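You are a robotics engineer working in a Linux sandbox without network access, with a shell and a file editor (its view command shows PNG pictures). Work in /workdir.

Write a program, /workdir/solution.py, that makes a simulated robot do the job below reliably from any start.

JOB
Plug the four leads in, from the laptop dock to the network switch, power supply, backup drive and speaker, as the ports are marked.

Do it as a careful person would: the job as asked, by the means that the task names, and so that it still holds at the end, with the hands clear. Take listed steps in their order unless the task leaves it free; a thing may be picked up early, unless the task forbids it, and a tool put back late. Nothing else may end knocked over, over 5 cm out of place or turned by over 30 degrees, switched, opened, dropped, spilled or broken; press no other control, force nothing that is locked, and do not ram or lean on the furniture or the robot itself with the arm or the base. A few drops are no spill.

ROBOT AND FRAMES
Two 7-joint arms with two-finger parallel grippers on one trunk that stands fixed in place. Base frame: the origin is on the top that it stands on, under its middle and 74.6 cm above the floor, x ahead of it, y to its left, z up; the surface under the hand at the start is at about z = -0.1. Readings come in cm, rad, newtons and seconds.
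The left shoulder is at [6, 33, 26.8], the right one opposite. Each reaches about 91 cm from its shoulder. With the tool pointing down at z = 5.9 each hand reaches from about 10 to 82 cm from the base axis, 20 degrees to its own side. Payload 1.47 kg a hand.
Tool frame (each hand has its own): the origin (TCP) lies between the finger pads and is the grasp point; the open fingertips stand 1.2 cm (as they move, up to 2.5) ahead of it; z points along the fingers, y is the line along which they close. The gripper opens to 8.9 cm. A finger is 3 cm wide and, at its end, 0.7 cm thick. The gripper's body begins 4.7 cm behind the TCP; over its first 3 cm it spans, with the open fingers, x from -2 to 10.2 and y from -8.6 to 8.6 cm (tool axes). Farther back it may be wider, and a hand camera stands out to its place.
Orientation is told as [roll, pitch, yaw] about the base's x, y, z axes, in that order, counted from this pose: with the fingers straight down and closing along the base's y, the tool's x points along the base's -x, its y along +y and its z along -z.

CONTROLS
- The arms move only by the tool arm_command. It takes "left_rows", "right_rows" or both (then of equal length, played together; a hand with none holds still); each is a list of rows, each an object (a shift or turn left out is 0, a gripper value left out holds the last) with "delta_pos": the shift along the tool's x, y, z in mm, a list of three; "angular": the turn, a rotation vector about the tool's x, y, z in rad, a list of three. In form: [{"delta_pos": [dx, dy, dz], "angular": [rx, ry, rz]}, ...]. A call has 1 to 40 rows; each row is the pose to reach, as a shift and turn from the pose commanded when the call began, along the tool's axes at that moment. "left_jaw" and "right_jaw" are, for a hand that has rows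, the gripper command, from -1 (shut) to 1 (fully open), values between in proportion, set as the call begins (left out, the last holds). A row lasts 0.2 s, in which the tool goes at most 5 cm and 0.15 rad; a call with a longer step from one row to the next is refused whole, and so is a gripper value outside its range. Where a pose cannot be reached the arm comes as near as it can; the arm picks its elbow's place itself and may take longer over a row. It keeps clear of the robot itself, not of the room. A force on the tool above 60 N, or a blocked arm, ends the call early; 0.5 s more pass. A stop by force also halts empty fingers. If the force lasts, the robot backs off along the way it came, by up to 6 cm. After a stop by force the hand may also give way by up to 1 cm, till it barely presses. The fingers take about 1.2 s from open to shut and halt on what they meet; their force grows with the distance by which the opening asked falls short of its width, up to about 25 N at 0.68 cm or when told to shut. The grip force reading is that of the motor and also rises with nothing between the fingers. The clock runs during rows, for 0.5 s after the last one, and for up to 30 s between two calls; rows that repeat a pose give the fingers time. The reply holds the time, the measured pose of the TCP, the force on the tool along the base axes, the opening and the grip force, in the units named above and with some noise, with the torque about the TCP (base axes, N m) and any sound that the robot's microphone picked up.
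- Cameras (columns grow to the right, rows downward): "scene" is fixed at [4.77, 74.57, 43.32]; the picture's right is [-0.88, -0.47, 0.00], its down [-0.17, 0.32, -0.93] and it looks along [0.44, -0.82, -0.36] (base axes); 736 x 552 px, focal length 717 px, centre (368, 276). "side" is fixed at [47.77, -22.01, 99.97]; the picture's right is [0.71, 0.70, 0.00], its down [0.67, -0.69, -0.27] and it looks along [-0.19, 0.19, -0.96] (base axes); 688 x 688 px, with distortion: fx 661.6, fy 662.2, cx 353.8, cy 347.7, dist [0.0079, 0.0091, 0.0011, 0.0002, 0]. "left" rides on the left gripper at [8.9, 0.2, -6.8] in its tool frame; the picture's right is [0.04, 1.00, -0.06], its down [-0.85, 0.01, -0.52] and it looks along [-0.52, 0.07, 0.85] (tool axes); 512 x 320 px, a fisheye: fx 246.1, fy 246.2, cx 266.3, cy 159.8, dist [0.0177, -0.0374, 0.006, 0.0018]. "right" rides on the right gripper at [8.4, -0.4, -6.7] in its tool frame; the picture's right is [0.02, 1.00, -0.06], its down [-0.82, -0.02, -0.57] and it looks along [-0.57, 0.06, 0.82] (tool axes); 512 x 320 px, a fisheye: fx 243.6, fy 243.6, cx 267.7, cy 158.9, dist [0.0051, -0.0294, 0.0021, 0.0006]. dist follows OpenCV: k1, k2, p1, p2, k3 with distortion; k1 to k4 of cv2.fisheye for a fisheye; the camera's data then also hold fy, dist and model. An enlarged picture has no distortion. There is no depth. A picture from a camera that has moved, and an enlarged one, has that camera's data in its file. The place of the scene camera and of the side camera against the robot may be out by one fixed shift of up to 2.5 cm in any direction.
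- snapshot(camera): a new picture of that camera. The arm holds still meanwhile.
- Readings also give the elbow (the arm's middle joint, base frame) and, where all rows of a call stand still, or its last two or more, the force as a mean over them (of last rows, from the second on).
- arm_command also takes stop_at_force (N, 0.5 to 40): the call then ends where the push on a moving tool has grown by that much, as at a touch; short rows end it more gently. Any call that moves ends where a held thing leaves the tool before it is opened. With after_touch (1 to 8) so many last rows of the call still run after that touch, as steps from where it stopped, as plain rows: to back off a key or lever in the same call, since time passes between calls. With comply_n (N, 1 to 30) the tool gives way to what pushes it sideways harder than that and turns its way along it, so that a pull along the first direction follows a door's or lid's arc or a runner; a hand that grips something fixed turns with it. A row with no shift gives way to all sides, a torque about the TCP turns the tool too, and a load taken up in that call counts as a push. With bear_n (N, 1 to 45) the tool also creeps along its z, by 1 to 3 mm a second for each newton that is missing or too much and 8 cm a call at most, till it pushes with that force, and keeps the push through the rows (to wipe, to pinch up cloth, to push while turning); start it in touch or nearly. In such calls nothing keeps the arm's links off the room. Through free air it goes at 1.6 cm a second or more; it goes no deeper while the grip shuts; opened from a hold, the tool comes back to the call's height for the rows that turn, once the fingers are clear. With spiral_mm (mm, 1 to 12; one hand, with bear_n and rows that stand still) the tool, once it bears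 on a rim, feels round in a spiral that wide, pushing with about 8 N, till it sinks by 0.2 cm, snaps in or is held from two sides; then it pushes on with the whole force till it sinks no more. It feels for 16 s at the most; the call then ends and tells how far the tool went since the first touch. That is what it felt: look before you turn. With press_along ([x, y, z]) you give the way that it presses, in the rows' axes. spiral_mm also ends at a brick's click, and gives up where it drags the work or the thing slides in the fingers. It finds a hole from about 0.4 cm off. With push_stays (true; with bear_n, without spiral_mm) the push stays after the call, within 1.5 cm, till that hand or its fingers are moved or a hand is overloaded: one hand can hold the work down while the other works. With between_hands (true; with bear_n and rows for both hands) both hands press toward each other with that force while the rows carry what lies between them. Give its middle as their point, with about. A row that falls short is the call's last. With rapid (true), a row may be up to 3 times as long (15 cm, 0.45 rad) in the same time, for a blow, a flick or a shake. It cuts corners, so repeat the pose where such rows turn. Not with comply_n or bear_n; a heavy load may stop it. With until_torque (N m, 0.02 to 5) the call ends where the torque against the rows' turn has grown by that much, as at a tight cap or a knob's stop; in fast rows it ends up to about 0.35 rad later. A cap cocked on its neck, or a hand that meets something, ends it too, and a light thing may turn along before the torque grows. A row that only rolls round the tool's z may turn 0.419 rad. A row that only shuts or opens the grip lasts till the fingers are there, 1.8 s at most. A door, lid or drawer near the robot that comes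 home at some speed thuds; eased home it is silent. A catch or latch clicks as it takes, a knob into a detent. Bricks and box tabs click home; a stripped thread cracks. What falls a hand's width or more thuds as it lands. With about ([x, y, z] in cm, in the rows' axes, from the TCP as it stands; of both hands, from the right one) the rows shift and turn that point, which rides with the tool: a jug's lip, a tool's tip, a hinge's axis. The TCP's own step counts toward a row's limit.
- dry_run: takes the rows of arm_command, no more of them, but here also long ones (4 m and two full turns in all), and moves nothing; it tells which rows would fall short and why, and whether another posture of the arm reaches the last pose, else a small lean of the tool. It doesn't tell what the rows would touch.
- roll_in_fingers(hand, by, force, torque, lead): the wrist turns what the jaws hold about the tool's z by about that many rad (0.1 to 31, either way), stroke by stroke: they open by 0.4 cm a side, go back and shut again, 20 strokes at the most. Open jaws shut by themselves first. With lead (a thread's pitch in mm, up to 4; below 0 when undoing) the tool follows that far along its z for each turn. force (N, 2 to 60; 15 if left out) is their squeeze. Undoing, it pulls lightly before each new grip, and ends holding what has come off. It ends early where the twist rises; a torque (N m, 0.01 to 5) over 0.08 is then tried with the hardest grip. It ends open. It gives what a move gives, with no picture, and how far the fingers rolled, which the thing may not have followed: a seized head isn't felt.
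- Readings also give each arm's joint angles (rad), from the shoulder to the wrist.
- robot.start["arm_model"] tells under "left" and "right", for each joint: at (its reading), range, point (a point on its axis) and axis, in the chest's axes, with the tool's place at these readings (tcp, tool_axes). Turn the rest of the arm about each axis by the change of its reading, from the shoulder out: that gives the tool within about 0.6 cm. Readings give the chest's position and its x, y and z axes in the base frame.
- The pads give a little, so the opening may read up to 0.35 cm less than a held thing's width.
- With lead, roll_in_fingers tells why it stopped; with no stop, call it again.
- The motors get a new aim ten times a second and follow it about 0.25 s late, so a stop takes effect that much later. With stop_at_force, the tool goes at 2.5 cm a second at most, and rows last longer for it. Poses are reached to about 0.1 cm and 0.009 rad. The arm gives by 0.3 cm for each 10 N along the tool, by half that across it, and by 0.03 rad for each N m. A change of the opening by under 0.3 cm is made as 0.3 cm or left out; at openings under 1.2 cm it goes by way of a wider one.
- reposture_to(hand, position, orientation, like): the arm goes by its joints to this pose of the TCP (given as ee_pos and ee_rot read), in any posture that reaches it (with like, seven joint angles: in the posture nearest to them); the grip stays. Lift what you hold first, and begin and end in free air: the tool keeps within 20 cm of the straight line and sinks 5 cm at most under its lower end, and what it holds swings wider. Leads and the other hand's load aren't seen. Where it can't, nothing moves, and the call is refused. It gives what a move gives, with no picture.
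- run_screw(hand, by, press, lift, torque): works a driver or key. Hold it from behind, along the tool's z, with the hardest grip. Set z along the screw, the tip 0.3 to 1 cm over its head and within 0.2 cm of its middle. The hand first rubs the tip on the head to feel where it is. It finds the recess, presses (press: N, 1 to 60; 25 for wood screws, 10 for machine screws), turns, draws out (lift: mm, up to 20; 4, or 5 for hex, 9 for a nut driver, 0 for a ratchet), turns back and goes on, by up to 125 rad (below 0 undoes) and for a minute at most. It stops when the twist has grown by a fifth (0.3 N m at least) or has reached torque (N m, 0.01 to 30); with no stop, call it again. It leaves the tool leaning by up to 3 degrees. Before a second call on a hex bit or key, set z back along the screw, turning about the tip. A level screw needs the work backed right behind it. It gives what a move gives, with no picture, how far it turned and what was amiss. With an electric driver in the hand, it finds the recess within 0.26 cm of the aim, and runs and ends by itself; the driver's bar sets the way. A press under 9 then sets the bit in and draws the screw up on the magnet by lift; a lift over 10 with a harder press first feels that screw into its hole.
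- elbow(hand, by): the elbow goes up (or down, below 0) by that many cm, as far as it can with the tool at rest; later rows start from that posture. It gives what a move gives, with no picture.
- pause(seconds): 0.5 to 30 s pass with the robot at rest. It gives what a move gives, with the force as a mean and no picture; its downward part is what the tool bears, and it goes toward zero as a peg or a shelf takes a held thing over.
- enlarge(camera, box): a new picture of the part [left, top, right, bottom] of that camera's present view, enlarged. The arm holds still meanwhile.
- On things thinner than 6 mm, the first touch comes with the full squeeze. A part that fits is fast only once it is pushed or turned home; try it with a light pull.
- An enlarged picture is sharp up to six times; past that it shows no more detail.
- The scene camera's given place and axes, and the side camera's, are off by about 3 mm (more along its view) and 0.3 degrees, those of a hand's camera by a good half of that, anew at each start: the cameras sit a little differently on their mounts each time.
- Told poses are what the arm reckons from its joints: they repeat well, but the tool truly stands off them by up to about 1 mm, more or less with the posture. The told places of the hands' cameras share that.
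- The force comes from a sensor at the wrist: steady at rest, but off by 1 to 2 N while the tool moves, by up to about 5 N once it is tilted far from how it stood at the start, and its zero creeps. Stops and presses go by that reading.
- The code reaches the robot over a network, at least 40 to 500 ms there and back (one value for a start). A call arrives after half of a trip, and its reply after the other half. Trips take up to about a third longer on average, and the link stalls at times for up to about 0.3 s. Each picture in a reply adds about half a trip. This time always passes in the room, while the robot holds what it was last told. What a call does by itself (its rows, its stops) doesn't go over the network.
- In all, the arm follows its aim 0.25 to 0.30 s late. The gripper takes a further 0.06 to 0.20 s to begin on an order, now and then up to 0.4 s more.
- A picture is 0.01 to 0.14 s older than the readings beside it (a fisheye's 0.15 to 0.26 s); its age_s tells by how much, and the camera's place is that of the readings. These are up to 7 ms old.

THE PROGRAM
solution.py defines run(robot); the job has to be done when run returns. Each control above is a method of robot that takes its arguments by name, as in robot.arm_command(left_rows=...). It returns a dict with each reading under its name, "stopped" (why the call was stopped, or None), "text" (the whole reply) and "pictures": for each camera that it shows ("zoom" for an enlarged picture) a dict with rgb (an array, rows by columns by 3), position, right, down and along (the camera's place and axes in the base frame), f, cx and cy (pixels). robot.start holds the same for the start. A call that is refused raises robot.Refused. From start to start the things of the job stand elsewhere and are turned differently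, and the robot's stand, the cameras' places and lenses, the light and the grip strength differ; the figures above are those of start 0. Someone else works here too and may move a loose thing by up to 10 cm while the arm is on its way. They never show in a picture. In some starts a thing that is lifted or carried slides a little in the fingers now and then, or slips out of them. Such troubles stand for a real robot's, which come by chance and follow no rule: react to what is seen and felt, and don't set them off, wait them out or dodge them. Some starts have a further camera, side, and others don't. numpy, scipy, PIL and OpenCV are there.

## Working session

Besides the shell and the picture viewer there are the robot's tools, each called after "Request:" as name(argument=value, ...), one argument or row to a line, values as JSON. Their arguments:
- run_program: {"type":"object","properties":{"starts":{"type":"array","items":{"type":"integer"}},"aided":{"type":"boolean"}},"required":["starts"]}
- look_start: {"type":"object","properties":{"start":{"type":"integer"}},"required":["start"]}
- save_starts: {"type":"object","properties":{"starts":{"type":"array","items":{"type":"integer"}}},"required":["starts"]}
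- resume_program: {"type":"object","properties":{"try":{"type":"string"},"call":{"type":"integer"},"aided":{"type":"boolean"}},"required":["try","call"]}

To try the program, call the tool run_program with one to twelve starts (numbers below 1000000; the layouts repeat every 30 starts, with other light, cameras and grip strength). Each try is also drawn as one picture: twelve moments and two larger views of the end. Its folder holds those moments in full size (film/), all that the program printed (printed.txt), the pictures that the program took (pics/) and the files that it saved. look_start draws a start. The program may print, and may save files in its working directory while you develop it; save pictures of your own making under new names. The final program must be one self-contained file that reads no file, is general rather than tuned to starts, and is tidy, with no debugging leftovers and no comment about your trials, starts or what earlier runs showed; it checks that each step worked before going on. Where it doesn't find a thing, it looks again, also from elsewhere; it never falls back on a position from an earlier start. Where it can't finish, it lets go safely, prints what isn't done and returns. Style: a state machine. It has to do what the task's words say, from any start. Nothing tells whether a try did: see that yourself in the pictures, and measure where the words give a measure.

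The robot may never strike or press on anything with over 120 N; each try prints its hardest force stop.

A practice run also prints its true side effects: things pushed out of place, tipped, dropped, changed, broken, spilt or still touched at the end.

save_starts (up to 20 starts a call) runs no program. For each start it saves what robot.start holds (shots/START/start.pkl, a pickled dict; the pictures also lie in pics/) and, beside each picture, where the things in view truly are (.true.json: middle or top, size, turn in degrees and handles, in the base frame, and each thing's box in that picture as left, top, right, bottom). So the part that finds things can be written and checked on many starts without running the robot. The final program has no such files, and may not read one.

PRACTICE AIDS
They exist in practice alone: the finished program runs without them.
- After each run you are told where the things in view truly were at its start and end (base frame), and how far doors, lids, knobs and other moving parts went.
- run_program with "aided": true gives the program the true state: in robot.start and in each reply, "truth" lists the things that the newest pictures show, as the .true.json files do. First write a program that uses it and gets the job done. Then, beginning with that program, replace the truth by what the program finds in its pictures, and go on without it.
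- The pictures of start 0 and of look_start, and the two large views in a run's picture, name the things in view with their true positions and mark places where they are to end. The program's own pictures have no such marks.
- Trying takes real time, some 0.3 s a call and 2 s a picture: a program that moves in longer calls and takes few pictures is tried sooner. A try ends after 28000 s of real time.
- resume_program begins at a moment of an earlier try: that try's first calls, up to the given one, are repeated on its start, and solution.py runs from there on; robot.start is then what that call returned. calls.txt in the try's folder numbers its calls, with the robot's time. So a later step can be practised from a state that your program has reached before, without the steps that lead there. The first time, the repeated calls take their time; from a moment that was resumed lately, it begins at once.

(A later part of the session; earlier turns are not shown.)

View /workdir/out/show.png

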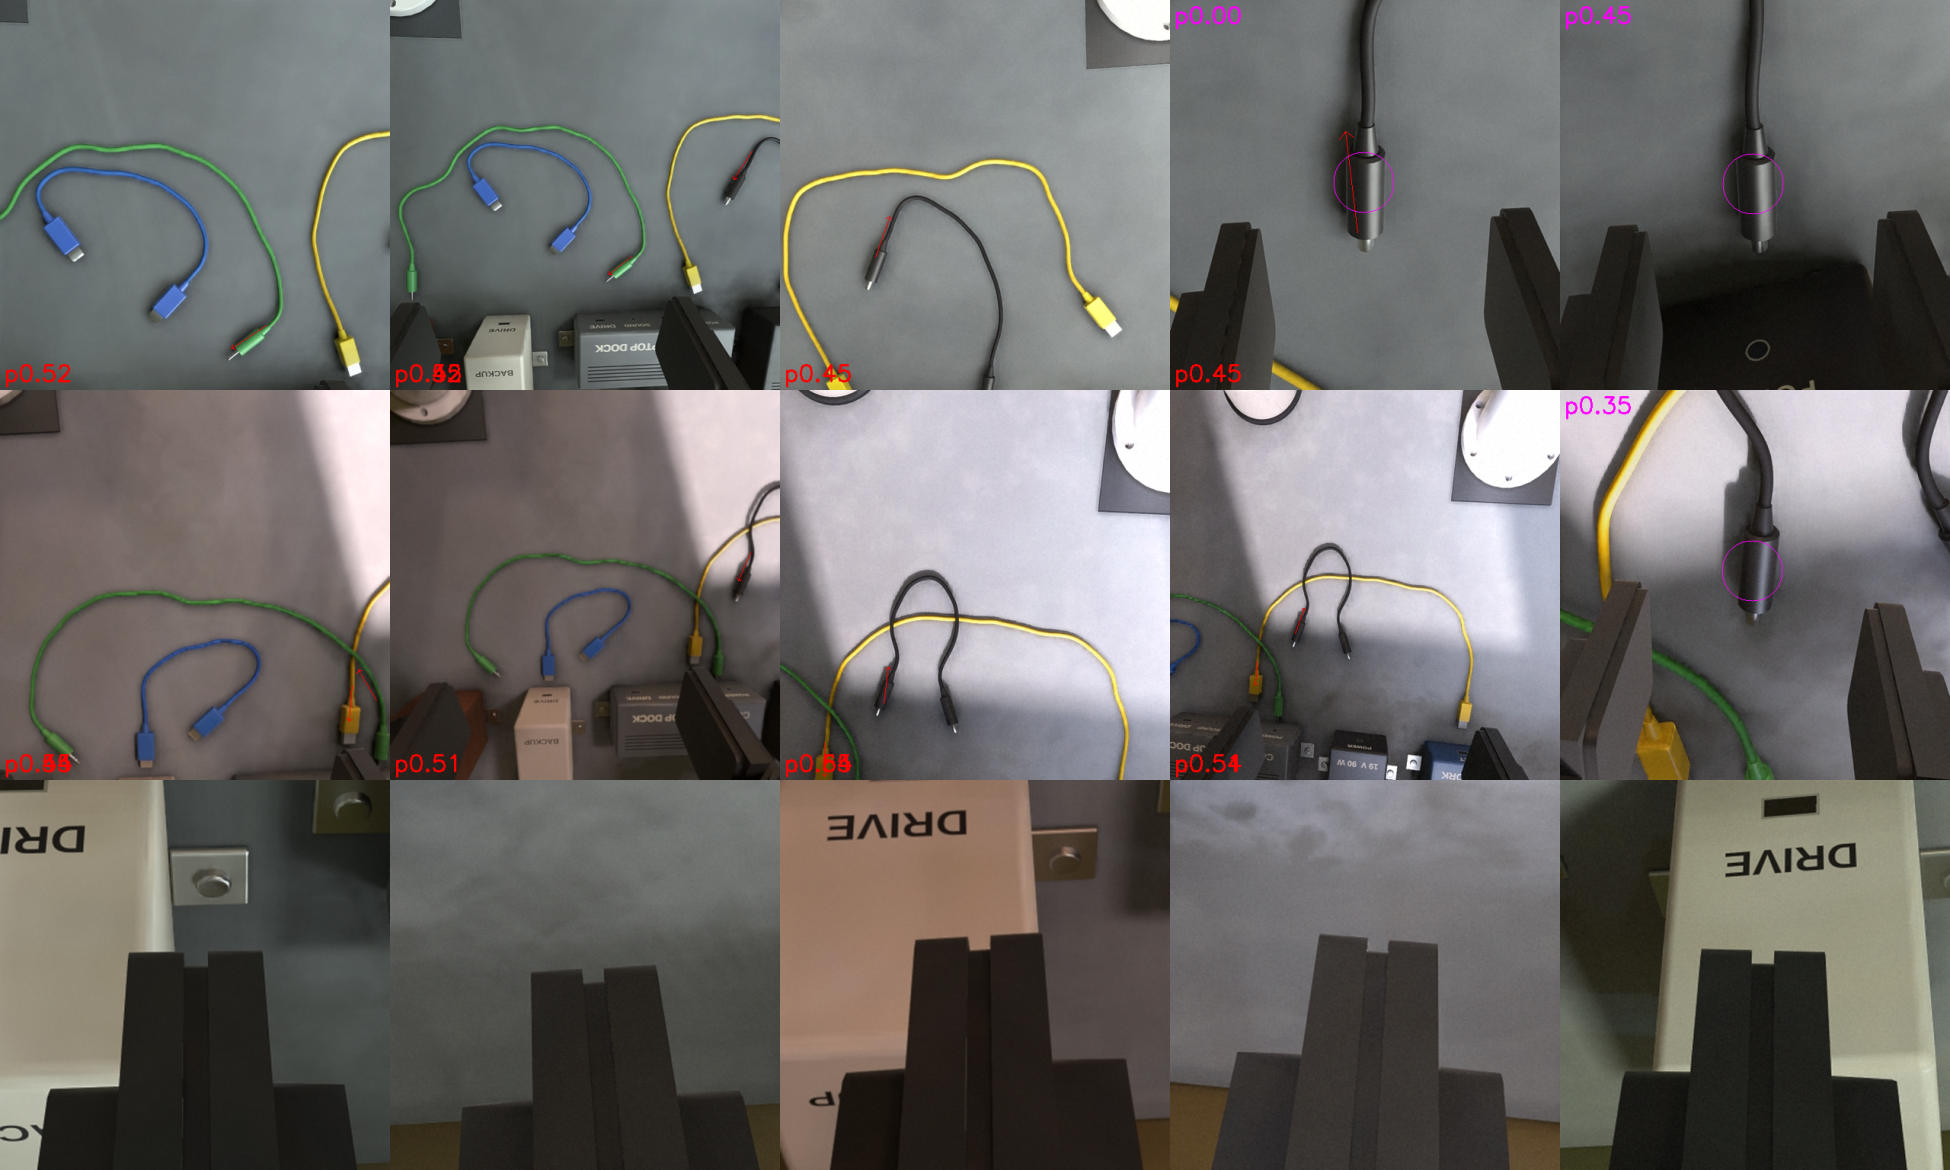

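```bash
cd /workdir && ls && ls parts dev runs out && cat parts/p1_geometry.py
```

```text
dev
out
parts
pics
runs
shots
solution.py
start0
dev:
base.py
data.py
kin.py
lib.py
sheet.py
show.py
t1.py
t2.py
t3.py
t4.py
t5.py
t6.py
truth.py

out:
ports0.pkl
ports9.pkl
scene0.png
scene12.png
show.png

parts:
p1_geometry.py
p2_ports.py
p3_plugs.py

runs:
002_start1
004_start0
005_start0
006_start0
007_start0
008_start0
009_start31
009_start32
009_start33
009_start34
009_start37
009_start40
009_start42
009_start43
"""Plug the four leads in between the laptop dock and the devices beside it.

The hand cameras read the labels over the ports and find the plugs.  Each plug
is pinched by its body, felt into its port, pushed home and tried with a light
pull.  Lengths are in cm, angles in rad and forces in N, in the base frame.
"""
from dataclasses import dataclass, field
from functools import lru_cache

import cv2
import numpy as np
from scipy import ndimage
from scipy.optimize import least_squares, minimize
from scipy.spatial.transform import Rotation

# ------------------------------------------------------------------ geometry

UP = np.array([0.0, 0.0, 1.0])
FINGERS_DOWN = np.diag([-1.0, 1.0, -1.0])
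CORNERS = np.array([(x, y, z) for x in (-1, 1) for y in (-1, 1) for z in (-1, 1)], float)


def ahead(yaw):
    return np.array([np.cos(yaw), np.sin(yaw), 0.0])


def leftward(yaw):
    return ahead(yaw + np.pi / 2)


def level_axes(yaw):
    """Rows: ahead, left and up of something that faces this way."""
    return np.array([ahead(yaw), leftward(yaw), UP])


def wrap(angle):
    return (angle + np.pi) % (2 * np.pi) - np.pi


def turn(vector):
    return cv2.Rodrigues(np.asarray(vector, float))[0]


def turn_vector(matrix):
    return Rotation.from_matrix(matrix).as_rotvec()


def tool_axes(yaw, lean=0.0, roll=0.0):
    """The tool facing yaw, its wrist leant back by lean and rolled to the right."""
    return turn(UP * yaw) @ turn([roll, 0, 0]) @ turn([0, -lean, 0]) @ FINGERS_DOWN


def blur(image, sigma):
    return cv2.GaussianBlur(image, (0, 0), sigma) if sigma > 0.3 else image


def box_points(low, high, spacing):
    """A lattice of points on the faces of a box."""
    ticks = [np.linspace(a, b, int(np.ceil((b - a) / spacing)) + 1) for a, b in zip(low, high)]
    points = np.stack(np.meshgrid(*ticks), -1).reshape(-1, 3)
    return points[((points == low) | (points == high)).any(1)]


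class View:
    """An enlarged, undistorted picture with its camera."""

    def __init__(self, picture):
        self.rgb = np.asarray(picture["rgb"], np.float32)
        self.grey = self.rgb.mean(2)
        self.eye = np.asarray(picture["position"], float)
        self.axes = np.array([picture[k] for k in ("right", "down", "along")], float)
        self.focal = picture["f"]
        self.centre = np.array([picture["cx"], picture["cy"]])

    def project(self, points):
        local = (points - self.eye) @ self.axes.T
        return local[..., :2] / np.maximum(local[..., 2:], 0.1) * self.focal + self.centre

    def shows(self, points, margin=0):
        pixels = self.project(points)
        return ((pixels >= margin) & (pixels < np.array(self.grey.shape[::-1]) - 1 - margin)).all(-1)

    def at_height(self, pixels, z):
        flat = (np.asarray(pixels, float) - self.centre) / self.focal
        rays = flat @ self.axes[:2] + self.axes[2]
        return self.eye + rays * (z - self.eye[2]) / np.minimum(rays[..., 2:], -0.2)

    def smoothed(self, image, point, cell):
        """The image, blurred for sampling on a grid of this cell size near the point."""
        return blur(image, 0.4 * cell * self.focal / np.linalg.norm(point - self.eye))

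    def sample(self, image, points):
        pixels = self.project(points).astype(np.float32)
        return cv2.remap(image, pixels, None, cv2.INTER_LINEAR, borderMode=cv2.BORDER_REPLICATE)


# ---------------------------------------------------------------- the things

@dataclass(frozen=True)
class Lead:
    """A kind of lead, with its plugs, its ports and the device at its far end."""
    name: str
    device: str
    device_size: tuple      # depth, width, height
    label: str
    letter_height: float
    hole: tuple             # width, height
    body: tuple             # the plug's length, width, height
    tip: float              # length of the part that enters the port
    is_round: bool
    hue: tuple              # weights of log red, green, blue that set it off from the desk

    @property
    def is_black(self):
        return max(self.hue) < 0


LEADS = (
    Lead("network", "network switch", (6.6, 9.4, 5.5), "NET", 0.778, (1.29, 0.92),
         (2.8, 1.5, 1.3), 1.3, False, (0.7, 0.3, -1.0)),
    Lead("power", "power supply", (11.0, 7.8, 5.5), "POWER", 0.599, (0.67, 0.67),
         (3.0, 1.2, 1.2), 0.9, True, (-0.34, -0.33, -0.33)),
    Lead("drive", "backup drive", (12.5, 6.2, 9.0), "DRIVE", 0.748, (1.32, 0.57),
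         (3.0, 1.7, 1.0), 0.9, False, (-0.8, -0.2, 1.0)),
    Lead("sound", "speaker", (8.5, 8.8, 14.0), "SOUND", 0.630, (0.47, 0.47),
         (2.8, 1.2, 1.2), 1.4, True, (-0.6, 1.0, -0.4)),
)
DOCK = "laptop dock"
DOCK_SIZE = (7.5, 19.4, 6.1)
PORT_HEIGHT = 2.9           # over the desk
LABEL_RISE = 1.72           # from a port's middle to its label's
RIM = 0.06
BOOT = 0.9                  # the sleeve between a plug and its cord
CORD_RADIUS = 0.2


@dataclass
class Block:
    """An upright box, given by the middle of its lower front edge."""
    foot: np.ndarray
    yaw: float
    size: tuple

    def corners(self, margin=0.0):
        depth, width, height = self.size
        low, high = np.array([0, -width / 2, 0]), np.array([depth, width / 2, height])
        return self.foot + box_points(low - margin, high + margin, 1e3) @ level_axes(self.yaw)

    def distance(self, points):
        """From its faces; below zero inside."""
        half = np.array(self.size) / 2
        beyond = abs((points - self.foot) @ level_axes(self.yaw).T - half * [1, 0, 1]) - half
        return np.linalg.norm(np.maximum(beyond, 0), axis=-1) + np.minimum(beyond.max(-1), 0)


FULL_OPENING = 8.9
FINGER_HALF = 1.55          # half a finger's width
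FINGER_THICK = 0.75
FINGER_END = 2.5            # ahead of the TCP, when nearly shut


def hand_boxes(opening):
    """The gripper as boxes (low, high) in its tool frame."""
    inner = opening / 2
    back = 1.3 * (opening / FULL_OPENING) ** 2
    one_side = [
        ((-FINGER_HALF, inner, -1.6 - back), (FINGER_HALF, inner + FINGER_THICK, FINGER_END - back)),
        ((-0.9, inner, -1.6 - back), (0.9, inner + 1.25, 1.9 - back)),
        ((-1.4, inner, -2.6 - back), (1.4, inner + 1.8, -1.2 - back)),
        ((-1.4, 0.5, -4.7), (1.4, inner + 3.2, -2.6 - back)),
        ((-0.8, 4.0, -7.7), (0.8, min(inner + 5.4, 8.6), -4.0)),
    ]
    other_side = [((a[0], -b[1], a[2]), (b[0], -a[1], b[2])) for a, b in one_side]
    return one_side + other_side + [
        ((-2.5, -5.1, -7.7), (2.5, 5.1, -4.7)),         # body
        ((-3.2, -5.1, -12.0), (3.2, 5.1, -7.7)),
        ((-4.2, -5.3, -24.0), (4.2, 5.3, -12.0)),
        ((-5.45, -2.6, -12.2), (-3.0, 2.6, -7.7)),      # housing on its front
        ((7.6, -2.2, -10.2), (11.6, 2.2, -5.9)),        # camera
    ]
```

```bash
cd /workdir && cat parts/p2_ports.py parts/p3_plugs.py
```

```text
# ------------------------------------------------------------ reading ports

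def arc(x, y, rx, ry, first, last):
    angles = np.radians(np.linspace(first, last, 14))
    return list(zip(x + rx * np.cos(angles), y + ry * np.sin(angles)))


# Bold sans-serif capitals as an advance and strokes, in letter heights.
STEM = [(0.2, 0), (0.2, 1)]
BOWL = [(0.2, 0.92)] + arc(0.56, 0.68, 0.26, 0.24, 90, -90) + [(0.2, 0.44)]
LETTERS = {
    "D": (1.05, [STEM, [(0.2, 0.92)] + arc(0.48, 0.5, 0.4, 0.42, 90, -90) + [(0.2, 0.08)]]),
    "E": (0.97, [STEM] + [[(0.2, y), (0.8, y)] for y in (0.08, 0.5, 0.92)]),
    "I": (0.40, [STEM]),
    "N": (1.05, [[(0.19, 0), (0.19, 1), (0.86, 0), (0.86, 1)]]),
    "O": (1.13, [arc(0.565, 0.5, 0.4, 0.43, 0, 360)]),
    "P": (0.97, [STEM, BOWL]),
    "R": (1.05, [STEM, [(1.06 * x, y) for x, y in BOWL], [(0.62, 0.44), (0.9, 0)]]),
    "S": (0.97, [arc(0.48, 0.72, 0.31, 0.21, 20, 270) + arc(0.48, 0.29, 0.34, 0.22, 90, -165)]),
    "T": (0.89, [[(0.44, 0), (0.44, 1)], [(0.09, 0.92), (0.8, 0.92)]]),
    "U": (1.05, [[(0.19, 1)] + arc(0.52, 0.39, 0.33, 0.32, 180, 360) + [(0.85, 1)]]),
    "V": (0.97, [[(0.12, 1), (0.485, 0), (0.85, 1)]]),
    "W": (1.37, [[(0.1, 1), (0.37, 0), (0.685, 1), (1.0, 0), (1.27, 1)]]),
}
FACE_WIDE, FACE_TOP, FACE_BOTTOM = 1.9, 2.35, -0.8


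@lru_cache(maxsize=None)
def port_pattern(lead, cell):
    """A grid (right, up) over a port's face, and its label, rim and hole drawn on it."""
    right = np.arange(-FACE_WIDE, FACE_WIDE + cell / 2, cell)
    up = np.arange(FACE_TOP, FACE_BOTTOM, -cell)
    fine = 0.01
    x, y = np.meshgrid(np.arange(-FACE_WIDE, FACE_WIDE + cell, fine), np.arange(FACE_TOP, FACE_BOTTOM, -fine))
    text = np.zeros(x.shape, np.uint8)
    size = lead.letter_height
    pen = -sum(LETTERS[letter][0] for letter in lead.label) / 2
    for letter in lead.label:
        advance, strokes = LETTERS[letter]
        for stroke in strokes:
            line = (np.array(stroke) + [pen, -0.5]) * [size, -size] + [FACE_WIDE, FACE_TOP - LABEL_RISE]
            cv2.polylines(text, [np.int32(np.round(line / fine))], False, 1, round(0.18 * size / fine))
        pen += advance
    text[abs(y - LABEL_RISE) > size / 2] = 0
    if lead.is_round:
        outside = np.hypot(x, y) - lead.hole[0] / 2
    else:
        outside = np.maximum(abs(x) - lead.hole[0] / 2, abs(y) - lead.hole[1] / 2)
    every = round(cell / fine)
    layers = [blur(np.float32(layer), 0.6 * every)[::every, ::every][:len(up), :len(right)]
              for layer in (text, (outside > 0) & (outside < RIM), outside <= 0)]
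    return right, up, layers


def face_grid(middle, yaw, right, up):
    return middle - right[None, :, None] * leftward(yaw) + up[:, None, None] * UP


@dataclass
class Port:
    lead: Lead
    mouth: np.ndarray
    yaw: float              # the way in
    match: float


def fit_port(views, port, cell):
    """Move a port until its label and rim agree best with the views."""
    right, up, layers = port_pattern(port.lead, cell)

    def detail(image):
        return (blur(image, 0.8) - blur(image, 0.22 / cell)).ravel()

    basis = np.array([detail(layer) for layer in layers]).T
    inverse = np.linalg.pinv(basis)
    images = [view.smoothed(np.sqrt(view.grey), port.mouth, cell) for view in views]
    is_label = np.repeat(up > LABEL_RISE / 2, len(right))

    def patches(pose):
        grid = face_grid(pose[:3], pose[3], right, up)
        found = [detail(view.sample(image, grid)) for view, image in zip(views, images)]
        return [patch / (np.linalg.norm(patch) + 1e-6) for patch in found]

    def misfit(pose):
        return np.concatenate([patch - basis @ (inverse @ patch) for patch in patches(pose)])

    def slopes(pose):
        steps = np.eye(4) * cell / 3
        return np.array([misfit(pose + s) - misfit(pose - s) for s in steps]).T * 1.5 / cell

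    pose = least_squares(misfit, [*port.mouth, port.yaw], slopes, ftol=1e-4, max_nfev=25).x
    matches = []
    for patch in patches(pose):
        drawn = basis @ (inverse @ patch)
        matches.append(min(np.corrcoef(patch[part], drawn[part])[0, 1] for part in (is_label, ~is_label)))
    return Port(port.lead, pose[:3], pose[3], float(np.nan_to_num(np.mean(matches))))


def find_ports(view):
    """The labelled ports that a slanting view of the devices shows."""
    cell = 0.06
    middle = view.at_height(np.array(view.grey.shape[::-1]) / 2, PORT_HEIGHT)
    image = view.smoothed(np.sqrt(view.grey), middle, cell)
    right, up = np.arange(-18, 18, cell), np.arange(2.6, -2.6, -cell)
    guesses = []
    for yaw in np.arange(-0.42, 0.43, 0.14):
        sight = (middle - view.eye) * [1, 1, 0]
        sight /= max(sight @ ahead(yaw), 0.3 * np.linalg.norm(sight))
        for distance in 11 * 1.11 ** np.arange(13):
            origin = view.eye * [1, 1, 0] + sight * distance + UP * (PORT_HEIGHT + LABEL_RISE)
            grid = face_grid(origin, yaw, right, up)
            strip = view.sample(image, grid)
            for lead in LEADS:
                _, rows, layers = port_pattern(lead, cell)
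                score = abs(cv2.matchTemplate(strip, layers[0][rows > 1.1], cv2.TM_CCOEFF_NORMED))
                for _ in range(2):
                    _, best, _, (col, row) = cv2.minMaxLoc(score)
                    mouth = grid[row, col] - leftward(yaw) * FACE_WIDE - UP * FACE_TOP
                    if best > 0.5 and view.shows(mouth):
                        guesses.append(Port(lead, mouth, yaw, best))
                    score[:, max(col - 50, 0):col + 50] = 0
    ports, tried = [], []
    for guess in sorted(guesses, key=lambda p: -p.match):
        rivals = ports + [p for p in tried if p.lead is guess.lead]
        apart = 2.0 * view.focal / np.linalg.norm(guess.mouth - view.eye)
        if any(np.linalg.norm(view.project(p.mouth) - view.project(guess.mouth)) < apart for p in rivals):
            continue
        tried.append(guess)
        port = fit_port([view], guess, 0.05)
        if port.match > 0.7 and abs(port.mouth[2] - PORT_HEIGHT) < 2.0 and abs(port.yaw) < 0.7:
            ports.append(port)
        if len(tried) - len(ports) > 5:
            break
    return ports
# ------------------------------------------------------------ finding plugs

@dataclass
class Plug:
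    lead: Lead
    middle: np.ndarray      # of its body
    yaw: float              # the way its tip points
    match: float

    def along(self, distance):
        return self.middle + ahead(self.yaw) * distance

    @property
    def front(self):
        return self.along(self.lead.body[0] / 2)

    @property
    def tail(self):
        return self.along(-self.lead.body[0] / 2 - BOOT)


def ring(x, radius):
    angles = np.linspace(0, 2 * np.pi, 16, endpoint=False)
    return np.stack([np.full(16, x), radius * np.cos(angles), radius * np.sin(angles)], 1)


def edge_points(outline, spacing):
    """Points round a convex outline that runs anticlockwise, with their outward normals."""
    sides = np.roll(outline, -1, 0) - outline
    lengths = np.linalg.norm(sides, axis=1) + 1e-9
    ends = np.cumsum(lengths)
    walked = np.arange(spacing / 2, ends[-1], spacing)
    side = np.searchsorted(ends, walked)
    heading = sides[side] / lengths[side, None]
    return outline[side] + heading * (walked - ends[side] + lengths[side])[:, None], heading[:, ::-1] * [1, -1]


def plug_outline(lead, yaw, sight):
    """A plug's edge as cast along the line of sight onto its level.

    Gives points, their outward normals, and weights that average them into
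    the body's two flanks, its front and the boot.
    """
    half = np.array(lead.body) / 2
    if lead.is_round:
        body = np.vstack([ring(-half[0], half[1]), ring(half[0], half[1])])
    else:
        body = CORNERS * (half - [0, 0, 0.08])
    boot = np.vstack([ring(-half[0], 0.36), ring(-half[0] - BOOT, 0.25)])
    cast = level_axes(yaw) @ np.vstack([np.eye(2), -sight[:2] / sight[2]])
    (body, body_normals), (boot, boot_normals) = (
        edge_points(cv2.convexHull(np.float32(solid @ cast))[:, 0], 0.15) for solid in (body, boot))
    points, normals = np.vstack([body, boot]), np.vstack([body_normals, boot_normals])
    on_body = np.arange(len(points)) < len(body)
    off_body = ((points[:, None] - body) * body_normals).sum(-1).max(1) > 0.08
    forward, left = level_axes(yaw)[:2, :2] @ normals.T
    parts = np.array([on_body & (left > 0.7), on_body & (left < -0.7),
                      on_body & (forward > 0.7), off_body & (abs(left) > 0.8)])
    return points, normals, (parts / np.maximum(parts.sum(1, keepdims=True), 1)).T


class DeskMap:
    """A view laid flat just over the desk, with what has each lead's colour."""

    def __init__(self, view, desk, hiding, cell):
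        self.view, self.desk, self.cell = view, desk, cell
        self.level = desk + 0.55
        rows, cols = view.grey.shape
        corners = view.at_height([[0, 0], [cols, 0], [0, rows], [cols, rows]], self.level)[:, :2]
        self.origin = np.maximum(corners.min(0), view.eye[:2] - 45)
        end = np.minimum(corners.max(0), view.eye[:2] + 45)
        x, y = np.meshgrid(*(np.arange(a, b, cell) for a, b in zip(self.origin, end)), indexing="ij")
        grid = np.stack([x, y, np.full_like(x, self.level)], -1)

        hidden = np.zeros(view.grey.shape, np.uint8)
        for solid in hiding:
            pixels = np.int32(np.clip(view.project(solid), -3e4, 3e4))
            cv2.fillConvexPoly(hidden, cv2.convexHull(pixels), 255)
        self.seen = view.shows(grid) & (view.sample(hidden, grid) == 0)

        logs = np.log(view.sample(blur(view.rgb, 0.7), grid) + 12)
        logs -= self.bare_desk(logs)
        self.tint = {lead: logs @ np.float32(lead.hue) for lead in LEADS}
        colourful = np.max([self.tint[lead] for lead in LEADS if not lead.is_black], 0)
        self.mask = {}
        for lead, tint in self.tint.items():
            if lead.is_black:
                tint -= np.maximum(colourful - 0.15, 0)
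                shade = cv2.morphologyEx(np.where(self.seen, tint, 9), cv2.MORPH_OPEN, self.disc(1.0))
                found = (tint - shade > 0.25) & (tint > 0.25) & (colourful < 0.3)
            else:
                found = (tint >= colourful) & (tint > 0.28)
            self.mask[lead] = np.uint8(found & self.seen)

    def disc(self, radius):
        return cv2.getStructuringElement(cv2.MORPH_ELLIPSE, (2 * round(radius / self.cell) + 1,) * 2)

    def bare_desk(self, logs):
        """The desk's own shade, as it would be without the leads."""
        every = round(0.4 / self.cell)
        unseen = ~self.seen[::every, ::every]
        nearest = ndimage.distance_transform_edt(unseen, return_distances=False, return_indices=True)
        coarse = ndimage.median_filter(logs[::every, ::every][tuple(nearest)], (15, 15, 1))
        return cv2.resize(blur(coarse, 1.0), logs.shape[1::-1])

    def read(self, layer, points):
        where = np.moveaxis((points[..., :2] - self.origin) / self.cell, -1, 0)
        return ndimage.map_coordinates(layer, where, output=np.float32, order=1)

    def agreement(self, lead, middles, yaw, reach):
        """Up to 1 for each middle: how well a plug and the start of its cord fit there."""
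        def tint(offsets):
            return self.read(self.tint[lead], middles[:, None] + offsets)

        def squash(rise):
            return rise / np.hypot(rise, 0.22)

        sight = np.append(middles.mean(0), self.level) - self.view.eye
        points, normals, parts = plug_outline(lead, yaw, sight)
        near, far = (tint(points - normals * r) - tint(points + normals * r) for r in (reach, 2.5 * reach))
        sharp = near - 0.5 * np.maximum(far - near, 0)      # a shadow's soft edge counts for little
        edges = (squash(sharp) * self.read(self.seen, middles[:, None] + points - normals * reach)) @ parts

        bends = yaw + np.array([-0.3, -0.15, 0, 0.15, 0.3])
        ways = np.repeat(np.stack([np.cos(bends), np.sin(bends)], 1), 3, axis=0)
        cord = -ahead(yaw)[:2] * (lead.body[0] / 2 + BOOT) - ways * np.tile([0.4, 0.8, 1.2], 5)[:, None]
        aside = ways[:, ::-1] * [-0.45, 0.45]
        ridge = squash(tint(cord) - np.maximum(tint(cord + aside), tint(cord - aside)))
        return (edges @ [0.17, 0.17, 0.13, 0.15] + 0.23 * edges[:, :3].min(1)
                + 0.15 * ridge.reshape(-1, 5, 3).mean(2).max(1))

    def fit_plug(self, lead, near):
        shifts = np.stack(np.meshgrid(*[np.arange(-1.0, 1.01, 0.2)] * 2), -1).reshape(-1, 2)
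        yaws = np.arange(-np.pi, np.pi, np.pi / 16)
        scores = np.array([self.agreement(lead, near + shifts, yaw, 0.2) for yaw in yaws])
        turned, shifted = np.unravel_index(scores.argmax(), scores.shape)
        pose = np.append(near + shifts[shifted], yaws[turned])
        if scores.max() < 0.3:
            return Plug(lead, np.append(pose[:2], self.level), pose[2], 0.0)
        best = minimize(lambda p: -self.agreement(lead, p[None, :2], p[2], 0.04 + self.cell)[0], pose,
                        method="Nelder-Mead", options={"xatol": 0.004, "fatol": 0.002, "maxfev": 120,
                                                       "initial_simplex": pose + np.eye(4, 3) * 0.1})
        return Plug(lead, np.append(best.x[:2], self.desk + lead.body[2] / 2), wrap(best.x[2]), -best.fun)

    def plugs(self, lead):
        """The plugs of this lead that lie in view, the surest first."""
        solid = cv2.morphologyEx(self.mask[lead], cv2.MORPH_CLOSE, self.disc(0.3))
        bulk = blur(np.float32(solid), 0.55 / self.cell)
        found = []
        for _ in range(7):
            _, most, _, (col, row) = cv2.minMaxLoc(bulk)
            if most < 0.5:
                break
            cv2.circle(bulk, (col, row), round(1.4 / self.cell), 0, -1)
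            found.append(self.fit_plug(lead, self.origin + np.array([row, col]) * self.cell))
        return distinct([plug for plug in found if plug.match > MINM])


def distinct(plugs):
    kept = []
    for plug in sorted(plugs, key=lambda p: -p.match):
        if all(np.linalg.norm(plug.middle - other.middle) > 1.1 for other in kept):
            kept.append(plug)
    return kept
MINM=0.3
```

```bash
cd /workdir && cat dev/base.py dev/lib.py dev/data.py dev/show.py dev/t6.py dev/truth.py && sed -n '/^def run/,$p' solution.py
```

```text
import numpy as np, cv2, pickle, time, os
from scipy.spatial.transform import Rotation as Rot
R0=np.diag([-1.,1.,-1.])
def tool_R(yaw=0,pitch=0,roll=0): return Rot.from_euler('xyz',[roll,pitch,yaw]).as_matrix()@R0
class Bot:
    def __init__(s,robot):
        s.r=robot; s.last=robot.start; s.n=0; s.log=[]
    def pose(s,h):
        r=s.last[h+'_ee_rot']
        return np.array(s.last[h+'_ee_pos'],float),tool_R(r[2],r[1],r[0])
    def call(s,name,**k):
        t=time.time()
        o=getattr(s.r,name)(**k)
        if 'left_ee_pos' in o: s.last=o
        s.dt=time.time()-t
        return o
    def move(s,h,p,R=None,jaw=None,step=3.0,hold=1,**k):
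        p0,Ra=s.pose(h)
        if R is None: R=Ra
        d=Ra.T@(np.array(p,float)-p0); w=Rot.from_matrix(Ra.T@R).as_rotvec()
        n=int(max(1,np.ceil(np.linalg.norm(d)/step),np.ceil(np.linalg.norm(w)/0.12)))
        rows=[{'delta_pos':(d*10*min(i,n)/n).tolist(),'angular':(w*min(i,n)/n).tolist()} for i in range(1,n+1+hold)]
        a={h+'_rows':rows}
        if jaw is not None: a[h+'_jaw']=jaw
        return s.call('arm_command',**a,**k)
    def snap(s,c,tag=''):
        o=s.call('snapshot',camera=c); p=o['pictures'][c]; s.keep(p,c,tag); return p
    def zoom(s,c,box,tag=''):
        o=s.call('enlarge',camera=c,box=box); p=o['pictures']['zoom']; s.keep(p,c,tag); return p
    def keep(s,p,c,tag):
        q=dict(p); q['cam']=c; q['tag']=tag
        if c in('left','right'): q['tool']=s.pose(c)
        s.log.append(q)
    def save(s): pickle.dump(s.log,open('log.pkl','wb'))
def cam_R(p): return np.array([p['right'],p['down'],p['along']],float)
def project(p,X):
    c=(np.asarray(X,float)-p['position'])@cam_R(p).T
    u=c[...,:2]/c[...,2:]
    if p.get('model')=='fisheye':
        r=np.linalg.norm(c[...,:2],axis=-1,keepdims=True)+1e-12; t=np.arctan2(r,c[...,2:]); k=p['dist']
        u=c[...,:2]/r*t*(1+k[0]*t**2+k[1]*t**4+k[2]*t**6+k[3]*t**8)
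    return u*p['f']+[p['cx'],p['cy']]
def ray(p,uv):
    uv=np.asarray(uv,float)
    d=np.concatenate([(uv-[p['cx'],p['cy']])/p['f'],np.ones(uv.shape[:-1]+(1,))],-1)@cam_R(p)
    return d/np.linalg.norm(d,axis=-1,keepdims=True)
def onz(p,uv,z):
    d=ray(p,uv); return p['position']+d*((z-p['position'][2])/d[...,2:])
def live_cam(b,h):
    st=b.r.start; p=st['pictures'][h]; r=st[h+'_ee_rot']; Ra=tool_R(r[2],r[1],r[0]); p1,R=b.pose(h)
    q={k:v for k,v in p.items() if k!='rgb'}; D=R@Ra.T
    q['position']=p1+D@(p['position']-np.array(st[h+'_ee_pos']))
    for k in('right','down','along'): q[k]=D@p[k]
    return q
def look(b,h,X,half,tag=''):
    u=project(live_cam(b,h),X); u=np.clip(u,half,[512-half,320-half])
    return b.zoom(h,[int(u[0]-half),int(u[1]-half),int(u[0]+half),int(u[1]+half)],tag)
from scipy.optimize import least_squares
def turn(axis,a): return cv2.Rodrigues(np.asarray(axis,float)*a)[0]
class Arm:
    def __init__(s,start,h):
        m=start['arm_model'][h]; s.h=h
        s.at=np.array(m['at']); s.lim=np.array(m['range']); c=np.array(start['chest position'])
        s.pt=np.array(m['point'])+c; s.ax=np.array(m['axis']); s.tcp=np.array(m['tcp'])+c; s.R=np.array(m['tool_axes']).T
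    def fk(s,q):
        R=np.eye(3);t=np.zeros(3);P=[];A=[]
        for p,a,d in zip(s.pt,s.ax,q-s.at):
            P.append(R@p+t);A.append(R@a); R=R@turn(a,d); t=P[-1]-R@p
        return R@s.tcp+t,R@s.R,np.array(P),np.array(A)
    def ik(s,p,R,side,m7=.3):
        lo,hi=(s.lim+[.12,-.12]).T
        lo[6],hi[6]=(-.6,s.lim[6,1]-m7) if side>0 else (s.lim[6,0]+m7,.6)
        az=np.arctan2(p[1]-s.pt[0,1],p[0]-s.pt[0,0]); lat=np.array([-np.sin(az),np.cos(az),0])
        def f(q):
            t,Q,P,A=s.fk(q); return np.r_[(t-p)*20,cv2.Rodrigues(Q@R.T)[0].ravel()*400,(P[3]-P[0])@lat*.1,q[2]*.3]
        def J(q):
            t,Q,P,A=s.fk(q); e=np.cross(A,P[3]-P)@lat*.1; e[3:]=0
            return np.vstack([np.cross(A,t-P).T*20,A.T*400,e,np.eye(7)[2]*.3])
        r=least_squares(f,[az*s.ax[0,2],.1,0,2.2,0,.8,2.4*side],J,bounds=(lo,hi),max_nfev=60)
        return r.x,np.linalg.norm(r.fun[:6])/20,s.fk(r.x)[2][3]
def brief(o,h,tag=''):
    ex=[l for l in o['text'].split('\n') if not l.startswith(('left','right','chest','clock'))]
    print(tag,*[o[h+'_'+k] for k in ('ee_pos','ee_rot','wrist_force','opening','elbow')],o[h+'_joint angles'][6],o['clock'],[e[:60] for e in ex])
def rpy(R): return Rot.from_matrix(R@R0).as_euler('xyz').tolist()
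def repost(b,h,p,R,side):
    q,e,el=Arm(b.model,h).ik(np.array(p,float),R,side)
    return b.call('reposture_to',hand=h,position=[float(v) for v in p],orientation=rpy(R),like=q.tolist())
import glob,sys
sys.path.insert(0,'/workdir/dev')
for _f in sorted(glob.glob('/workdir/parts/p*.py')): exec(compile(open(_f).read(),_f,'exec'))
import data,time,pickle
from sheet import sheet
np.set_printoptions(precision=2,suppress=True,linewidth=200)
import pickle,glob,cv2,re
def load(run):
    L=pickle.load(open(run+'/log.pkl','rb'))
    for q in L:
        if q['rgb'].ndim<3: q['rgb']=cv2.imdecode(q['rgb'],1)
    return L
def runs(a,b): return [r for r in sorted(glob.glob('/workdir/runs/*_start*')) if a<=int(r.split('/')[-1].split('_')[0])<=b and glob.glob(r+'/log.pkl')]
import sys,pickle,cv2,numpy as np
sys.path.insert(0,'/workdir/dev')
from sheet import sheet
run=sys.argv[1]; import data,glob; L=data.load(glob.glob(f'/workdir/runs/{run}*')[0])
idx=eval(sys.argv[2]); cols=int(sys.argv[3]); w=int(sys.argv[4]) if len(sys.argv)>4 else None
g=float(sys.argv[5]) if len(sys.argv)>5 else 1
ims=[]
for k in idx:
    i=L[k]['rgb'][:,:,::-1].copy(); i=(255*(i/255.)**g).astype(np.uint8); cv2.putText(i,f"{k} {L[k]['tag']}",(5,22),0,0.7,(0,255,255),2); ims.append(i)
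cv2.imwrite('/workdir/out/show.png',sheet(ims,cols,w))
from lib import *
PP=pickle.load(open('/workdir/out/ports9.pkl','rb'))
ims=[];T={};F={};E={'A':[],'P':[]};tt=time.time();ov=[]
for r in data.runs(9,9):
    L=data.load(r); z,ports=PP[r]; yaw=ports[0][2]; O=ports[0][1]*[1,1,0]+UP*z; l=leftward(yaw)
    B=[Block(O-l*s,yaw,sz) for s,sz in((0,LEADS[0].device_size),(14.45,LEADS[1].device_size),(33.5,DOCK_SIZE),(52.55,LEADS[2].device_size),(67,LEADS[3].device_size))]
    B+=[Block(np.array([-2,y,z]),0,(16.5,16.5,5)) for y in(33,-33)]+[Block(np.array([-10,0,z]),0,(18,16,8)),Block(O+l*40-ahead(yaw)*30,yaw,(60,40,0)),Block(O-l*110-ahead(yaw)*30,yaw,(60,40,0))]
    for k,q in enumerate(L):
        v=View(q) if q['tag']!='As' else None
        if 0 and k in(3,8,11,14):
            i=q['rgb'][:,:,::-1].copy()
            for b in B:
                for p in v.project(b.corners()): cv2.circle(i,tuple(np.int32(np.clip(p,-999,999))),2,(0,0,255),-1)
            ov.append(i)
        if q['tag'] not in('A','P') or q['f']<300: continue
        p,R=q['tool']
        m=DeskMap(v,z,[b.corners(.1) for b in B if ((b.corners()-v.eye)@v.axes[2]).min()>1]+[p+box_points(np.array(a)-.15,np.array(b)+.15,1e3)@R.T for a,b in hand_boxes(q['open'])[:11]],.1 if q['tag']=='A' else .04)
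        bad=False; i=q['rgb'][:,:,::-1].copy()
        for lead in LEADS:
            tr=[]
            for t in q['truth']:
                if t['name']==lead.name+' plug':
                    a=np.radians(t['yaw']+90); c=np.array(t['centre'])+ahead(a)*(BOOT-lead.tip)/2; tr.append([c,a,m.read(m.seen,c+np.outer([-3,-1,0,1.4],ahead(a))).min()>.9,0])
            for pl in m.plugs(lead):
                for t in tr:
                    if np.linalg.norm(t[0]-pl.middle)<.7 and abs(wrap(t[1]-pl.yaw))<.3:
                        t[3]=pl.match
                        if t[2]: E[q['tag']].append([*(level_axes(t[1])@(pl.middle-t[0]))[:2],wrap(pl.yaw-t[1])])
                        break
                else:
                    F.setdefault((q['tag'],lead.name),[]).append(round(pl.match,2))
                    if pl.match>.45: bad=True; cv2.arrowedLine(i,tuple(np.int32(v.project(pl.tail))),tuple(np.int32(v.project(pl.front))),(0,0,255),1); cv2.putText(i,'%s%.2f'%(lead.name[0],pl.match),(5,500),0,1,(0,0,255),2)
            for t in tr:
                if t[2]:
                    T.setdefault((q['tag'],lead.name),[]).append(round(t[3],2))
                    if t[3]<.55: bad=True; cv2.circle(i,tuple(np.int32(v.project(t[0]))),40,(255,0,255),1); cv2.putText(i,'%s%.2f'%(lead.name[0],t[3]),(5,30),0,1,(255,0,255),2)
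        if bad: ims.append(i)
for k in sorted(T): print(k,len(T[k]),np.array(sorted(T[k])[:8]),'false',np.array(sorted(F.get(k,[]))[::-1][:6]))
for k in E: e=np.array(E[k]); print(k,e.mean(0),e.std(0),abs(e).max(0))
print(time.time()-tt,len(ims))
ims=ims[:10]+[q['rgb'][:,:,::-1] for r in data.runs(9,9)[:3] for q in data.load(r) if q['tag']=='F'][:5]
cv2.imwrite('/workdir/out/show.png',sheet(ims,5,390))
import json,glob
def truth(s):
    o={}
    for f in glob.glob(f'/workdir/shots/{s}/pics/*.true.json'):
        for t in json.load(open(f))['things']:
            o[(t['name'],tuple(t['centre']))]=t
    return [o[k] for k in sorted(o)]
if __name__=='__main__':
    for s in range(30):
        T=truth(s)
        print(s,' | '.join(f"{t['name'][:1]} {t['centre'][0]:.0f},{t['centre'][1]:.0f},{t['centre'][2]} y{t.get('yaw'):.0f}"+(f" t{t.get('tilt')}" if t.get('tilt')!=90 else '') for t in T if 'plug' in t['name']))
    print({(t['name'],tuple(t.get('size',()))) for s in range(30) for t in truth(s)})
def run(robot):
    b=Bot(robot);b.model=robot.start;Z=np.array([0,0,1.])
    plugs={}
    def note():
        for q in things(b.last):
            if 'plug' in q['name']: plugs[tuple(np.round(q['centre']))]=q
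        b.log[-1]['truth']=things(b.last); b.log[-1]['open']=b.last[b.log[-1]['cam']+'_opening']
    for h,s in(('right',-1),('left',1)):
        R=tool_R(0,.35); repost(b,h,[36,s*17,28],R,-1)
    for h in('right','left'):
        for bx in([40,10,240,210],[160,0,360,200],[280,10,480,210],[130,0,390,260]):
            b.zoom(h,bx,'A'); note()
        b.snap(h,'As'); note()
    for h,s in(('right',-1),('left',1)):
        b.move(h,[37,s*19,18],tool_R(0,-.3),hold=2)
        for bx in([70,50,220,200],[185,50,335,200],[300,50,450,200]):
            b.zoom(h,bx,'B'); note()
    repost(b,'left',[40,43,18],tool_R(0,-.3),1)
    for bx in([70,50,220,200],[185,50,335,200],[300,50,450,200]):
        b.zoom('left',bx,'C'); note()
    b.call('arm_command',left_rows=[{}],right_rows=[{}],left_jaw=-1,right_jaw=-1)
    for h in('right','left'):
        p,R=b.pose(h); look(b,h,p+R@np.array([1.5,0,2.]),40,'F'); note()
    b.call('arm_command',left_rows=[{}],right_rows=[{}],left_jaw=0,right_jaw=0)
    for h in('right','left'):
        for q in sorted(plugs.values(),key=lambda q:q['centre'][1]*(-1 if h=='right' else 1)):
            c=np.array(q['centre']); a=np.radians(q['yaw']+90)
            if (c[1]>3)!=(h=='left') or c[0]>55: continue
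            a=np.clip(a,-.4,.4); R=tool_R(a); p=c+R[:,0]*2.5+Z*(12 if c[1]<-14 and c[0]>36 else 8.5)
            cost,side=best(b,h,p,R)
            if cost>2: continue
            try:
                if b.pose(h)[0][2]<11.5 and h=='right': b.move(h,b.pose(h)[0]+4*Z)
                if np.sign(b.last[h+'_joint angles'][6])!=side:
                    b.move(h,b.pose(h)[0]+8*Z); repost(b,h,p+10*Z,R,side)
                b.move(h,p,R,hold=2,step=4)
                look(b,h,c,75,'P'); note(); b.log[-1]['aim']=q
            except robot.Refused as e: print('refused',str(e)[:100])
        b.move(h,b.pose(h)[0]+10*Z)
    for q in b.log: q['rgb']=cv2.imencode('.png',q['rgb'])[1]
    b.save()
```

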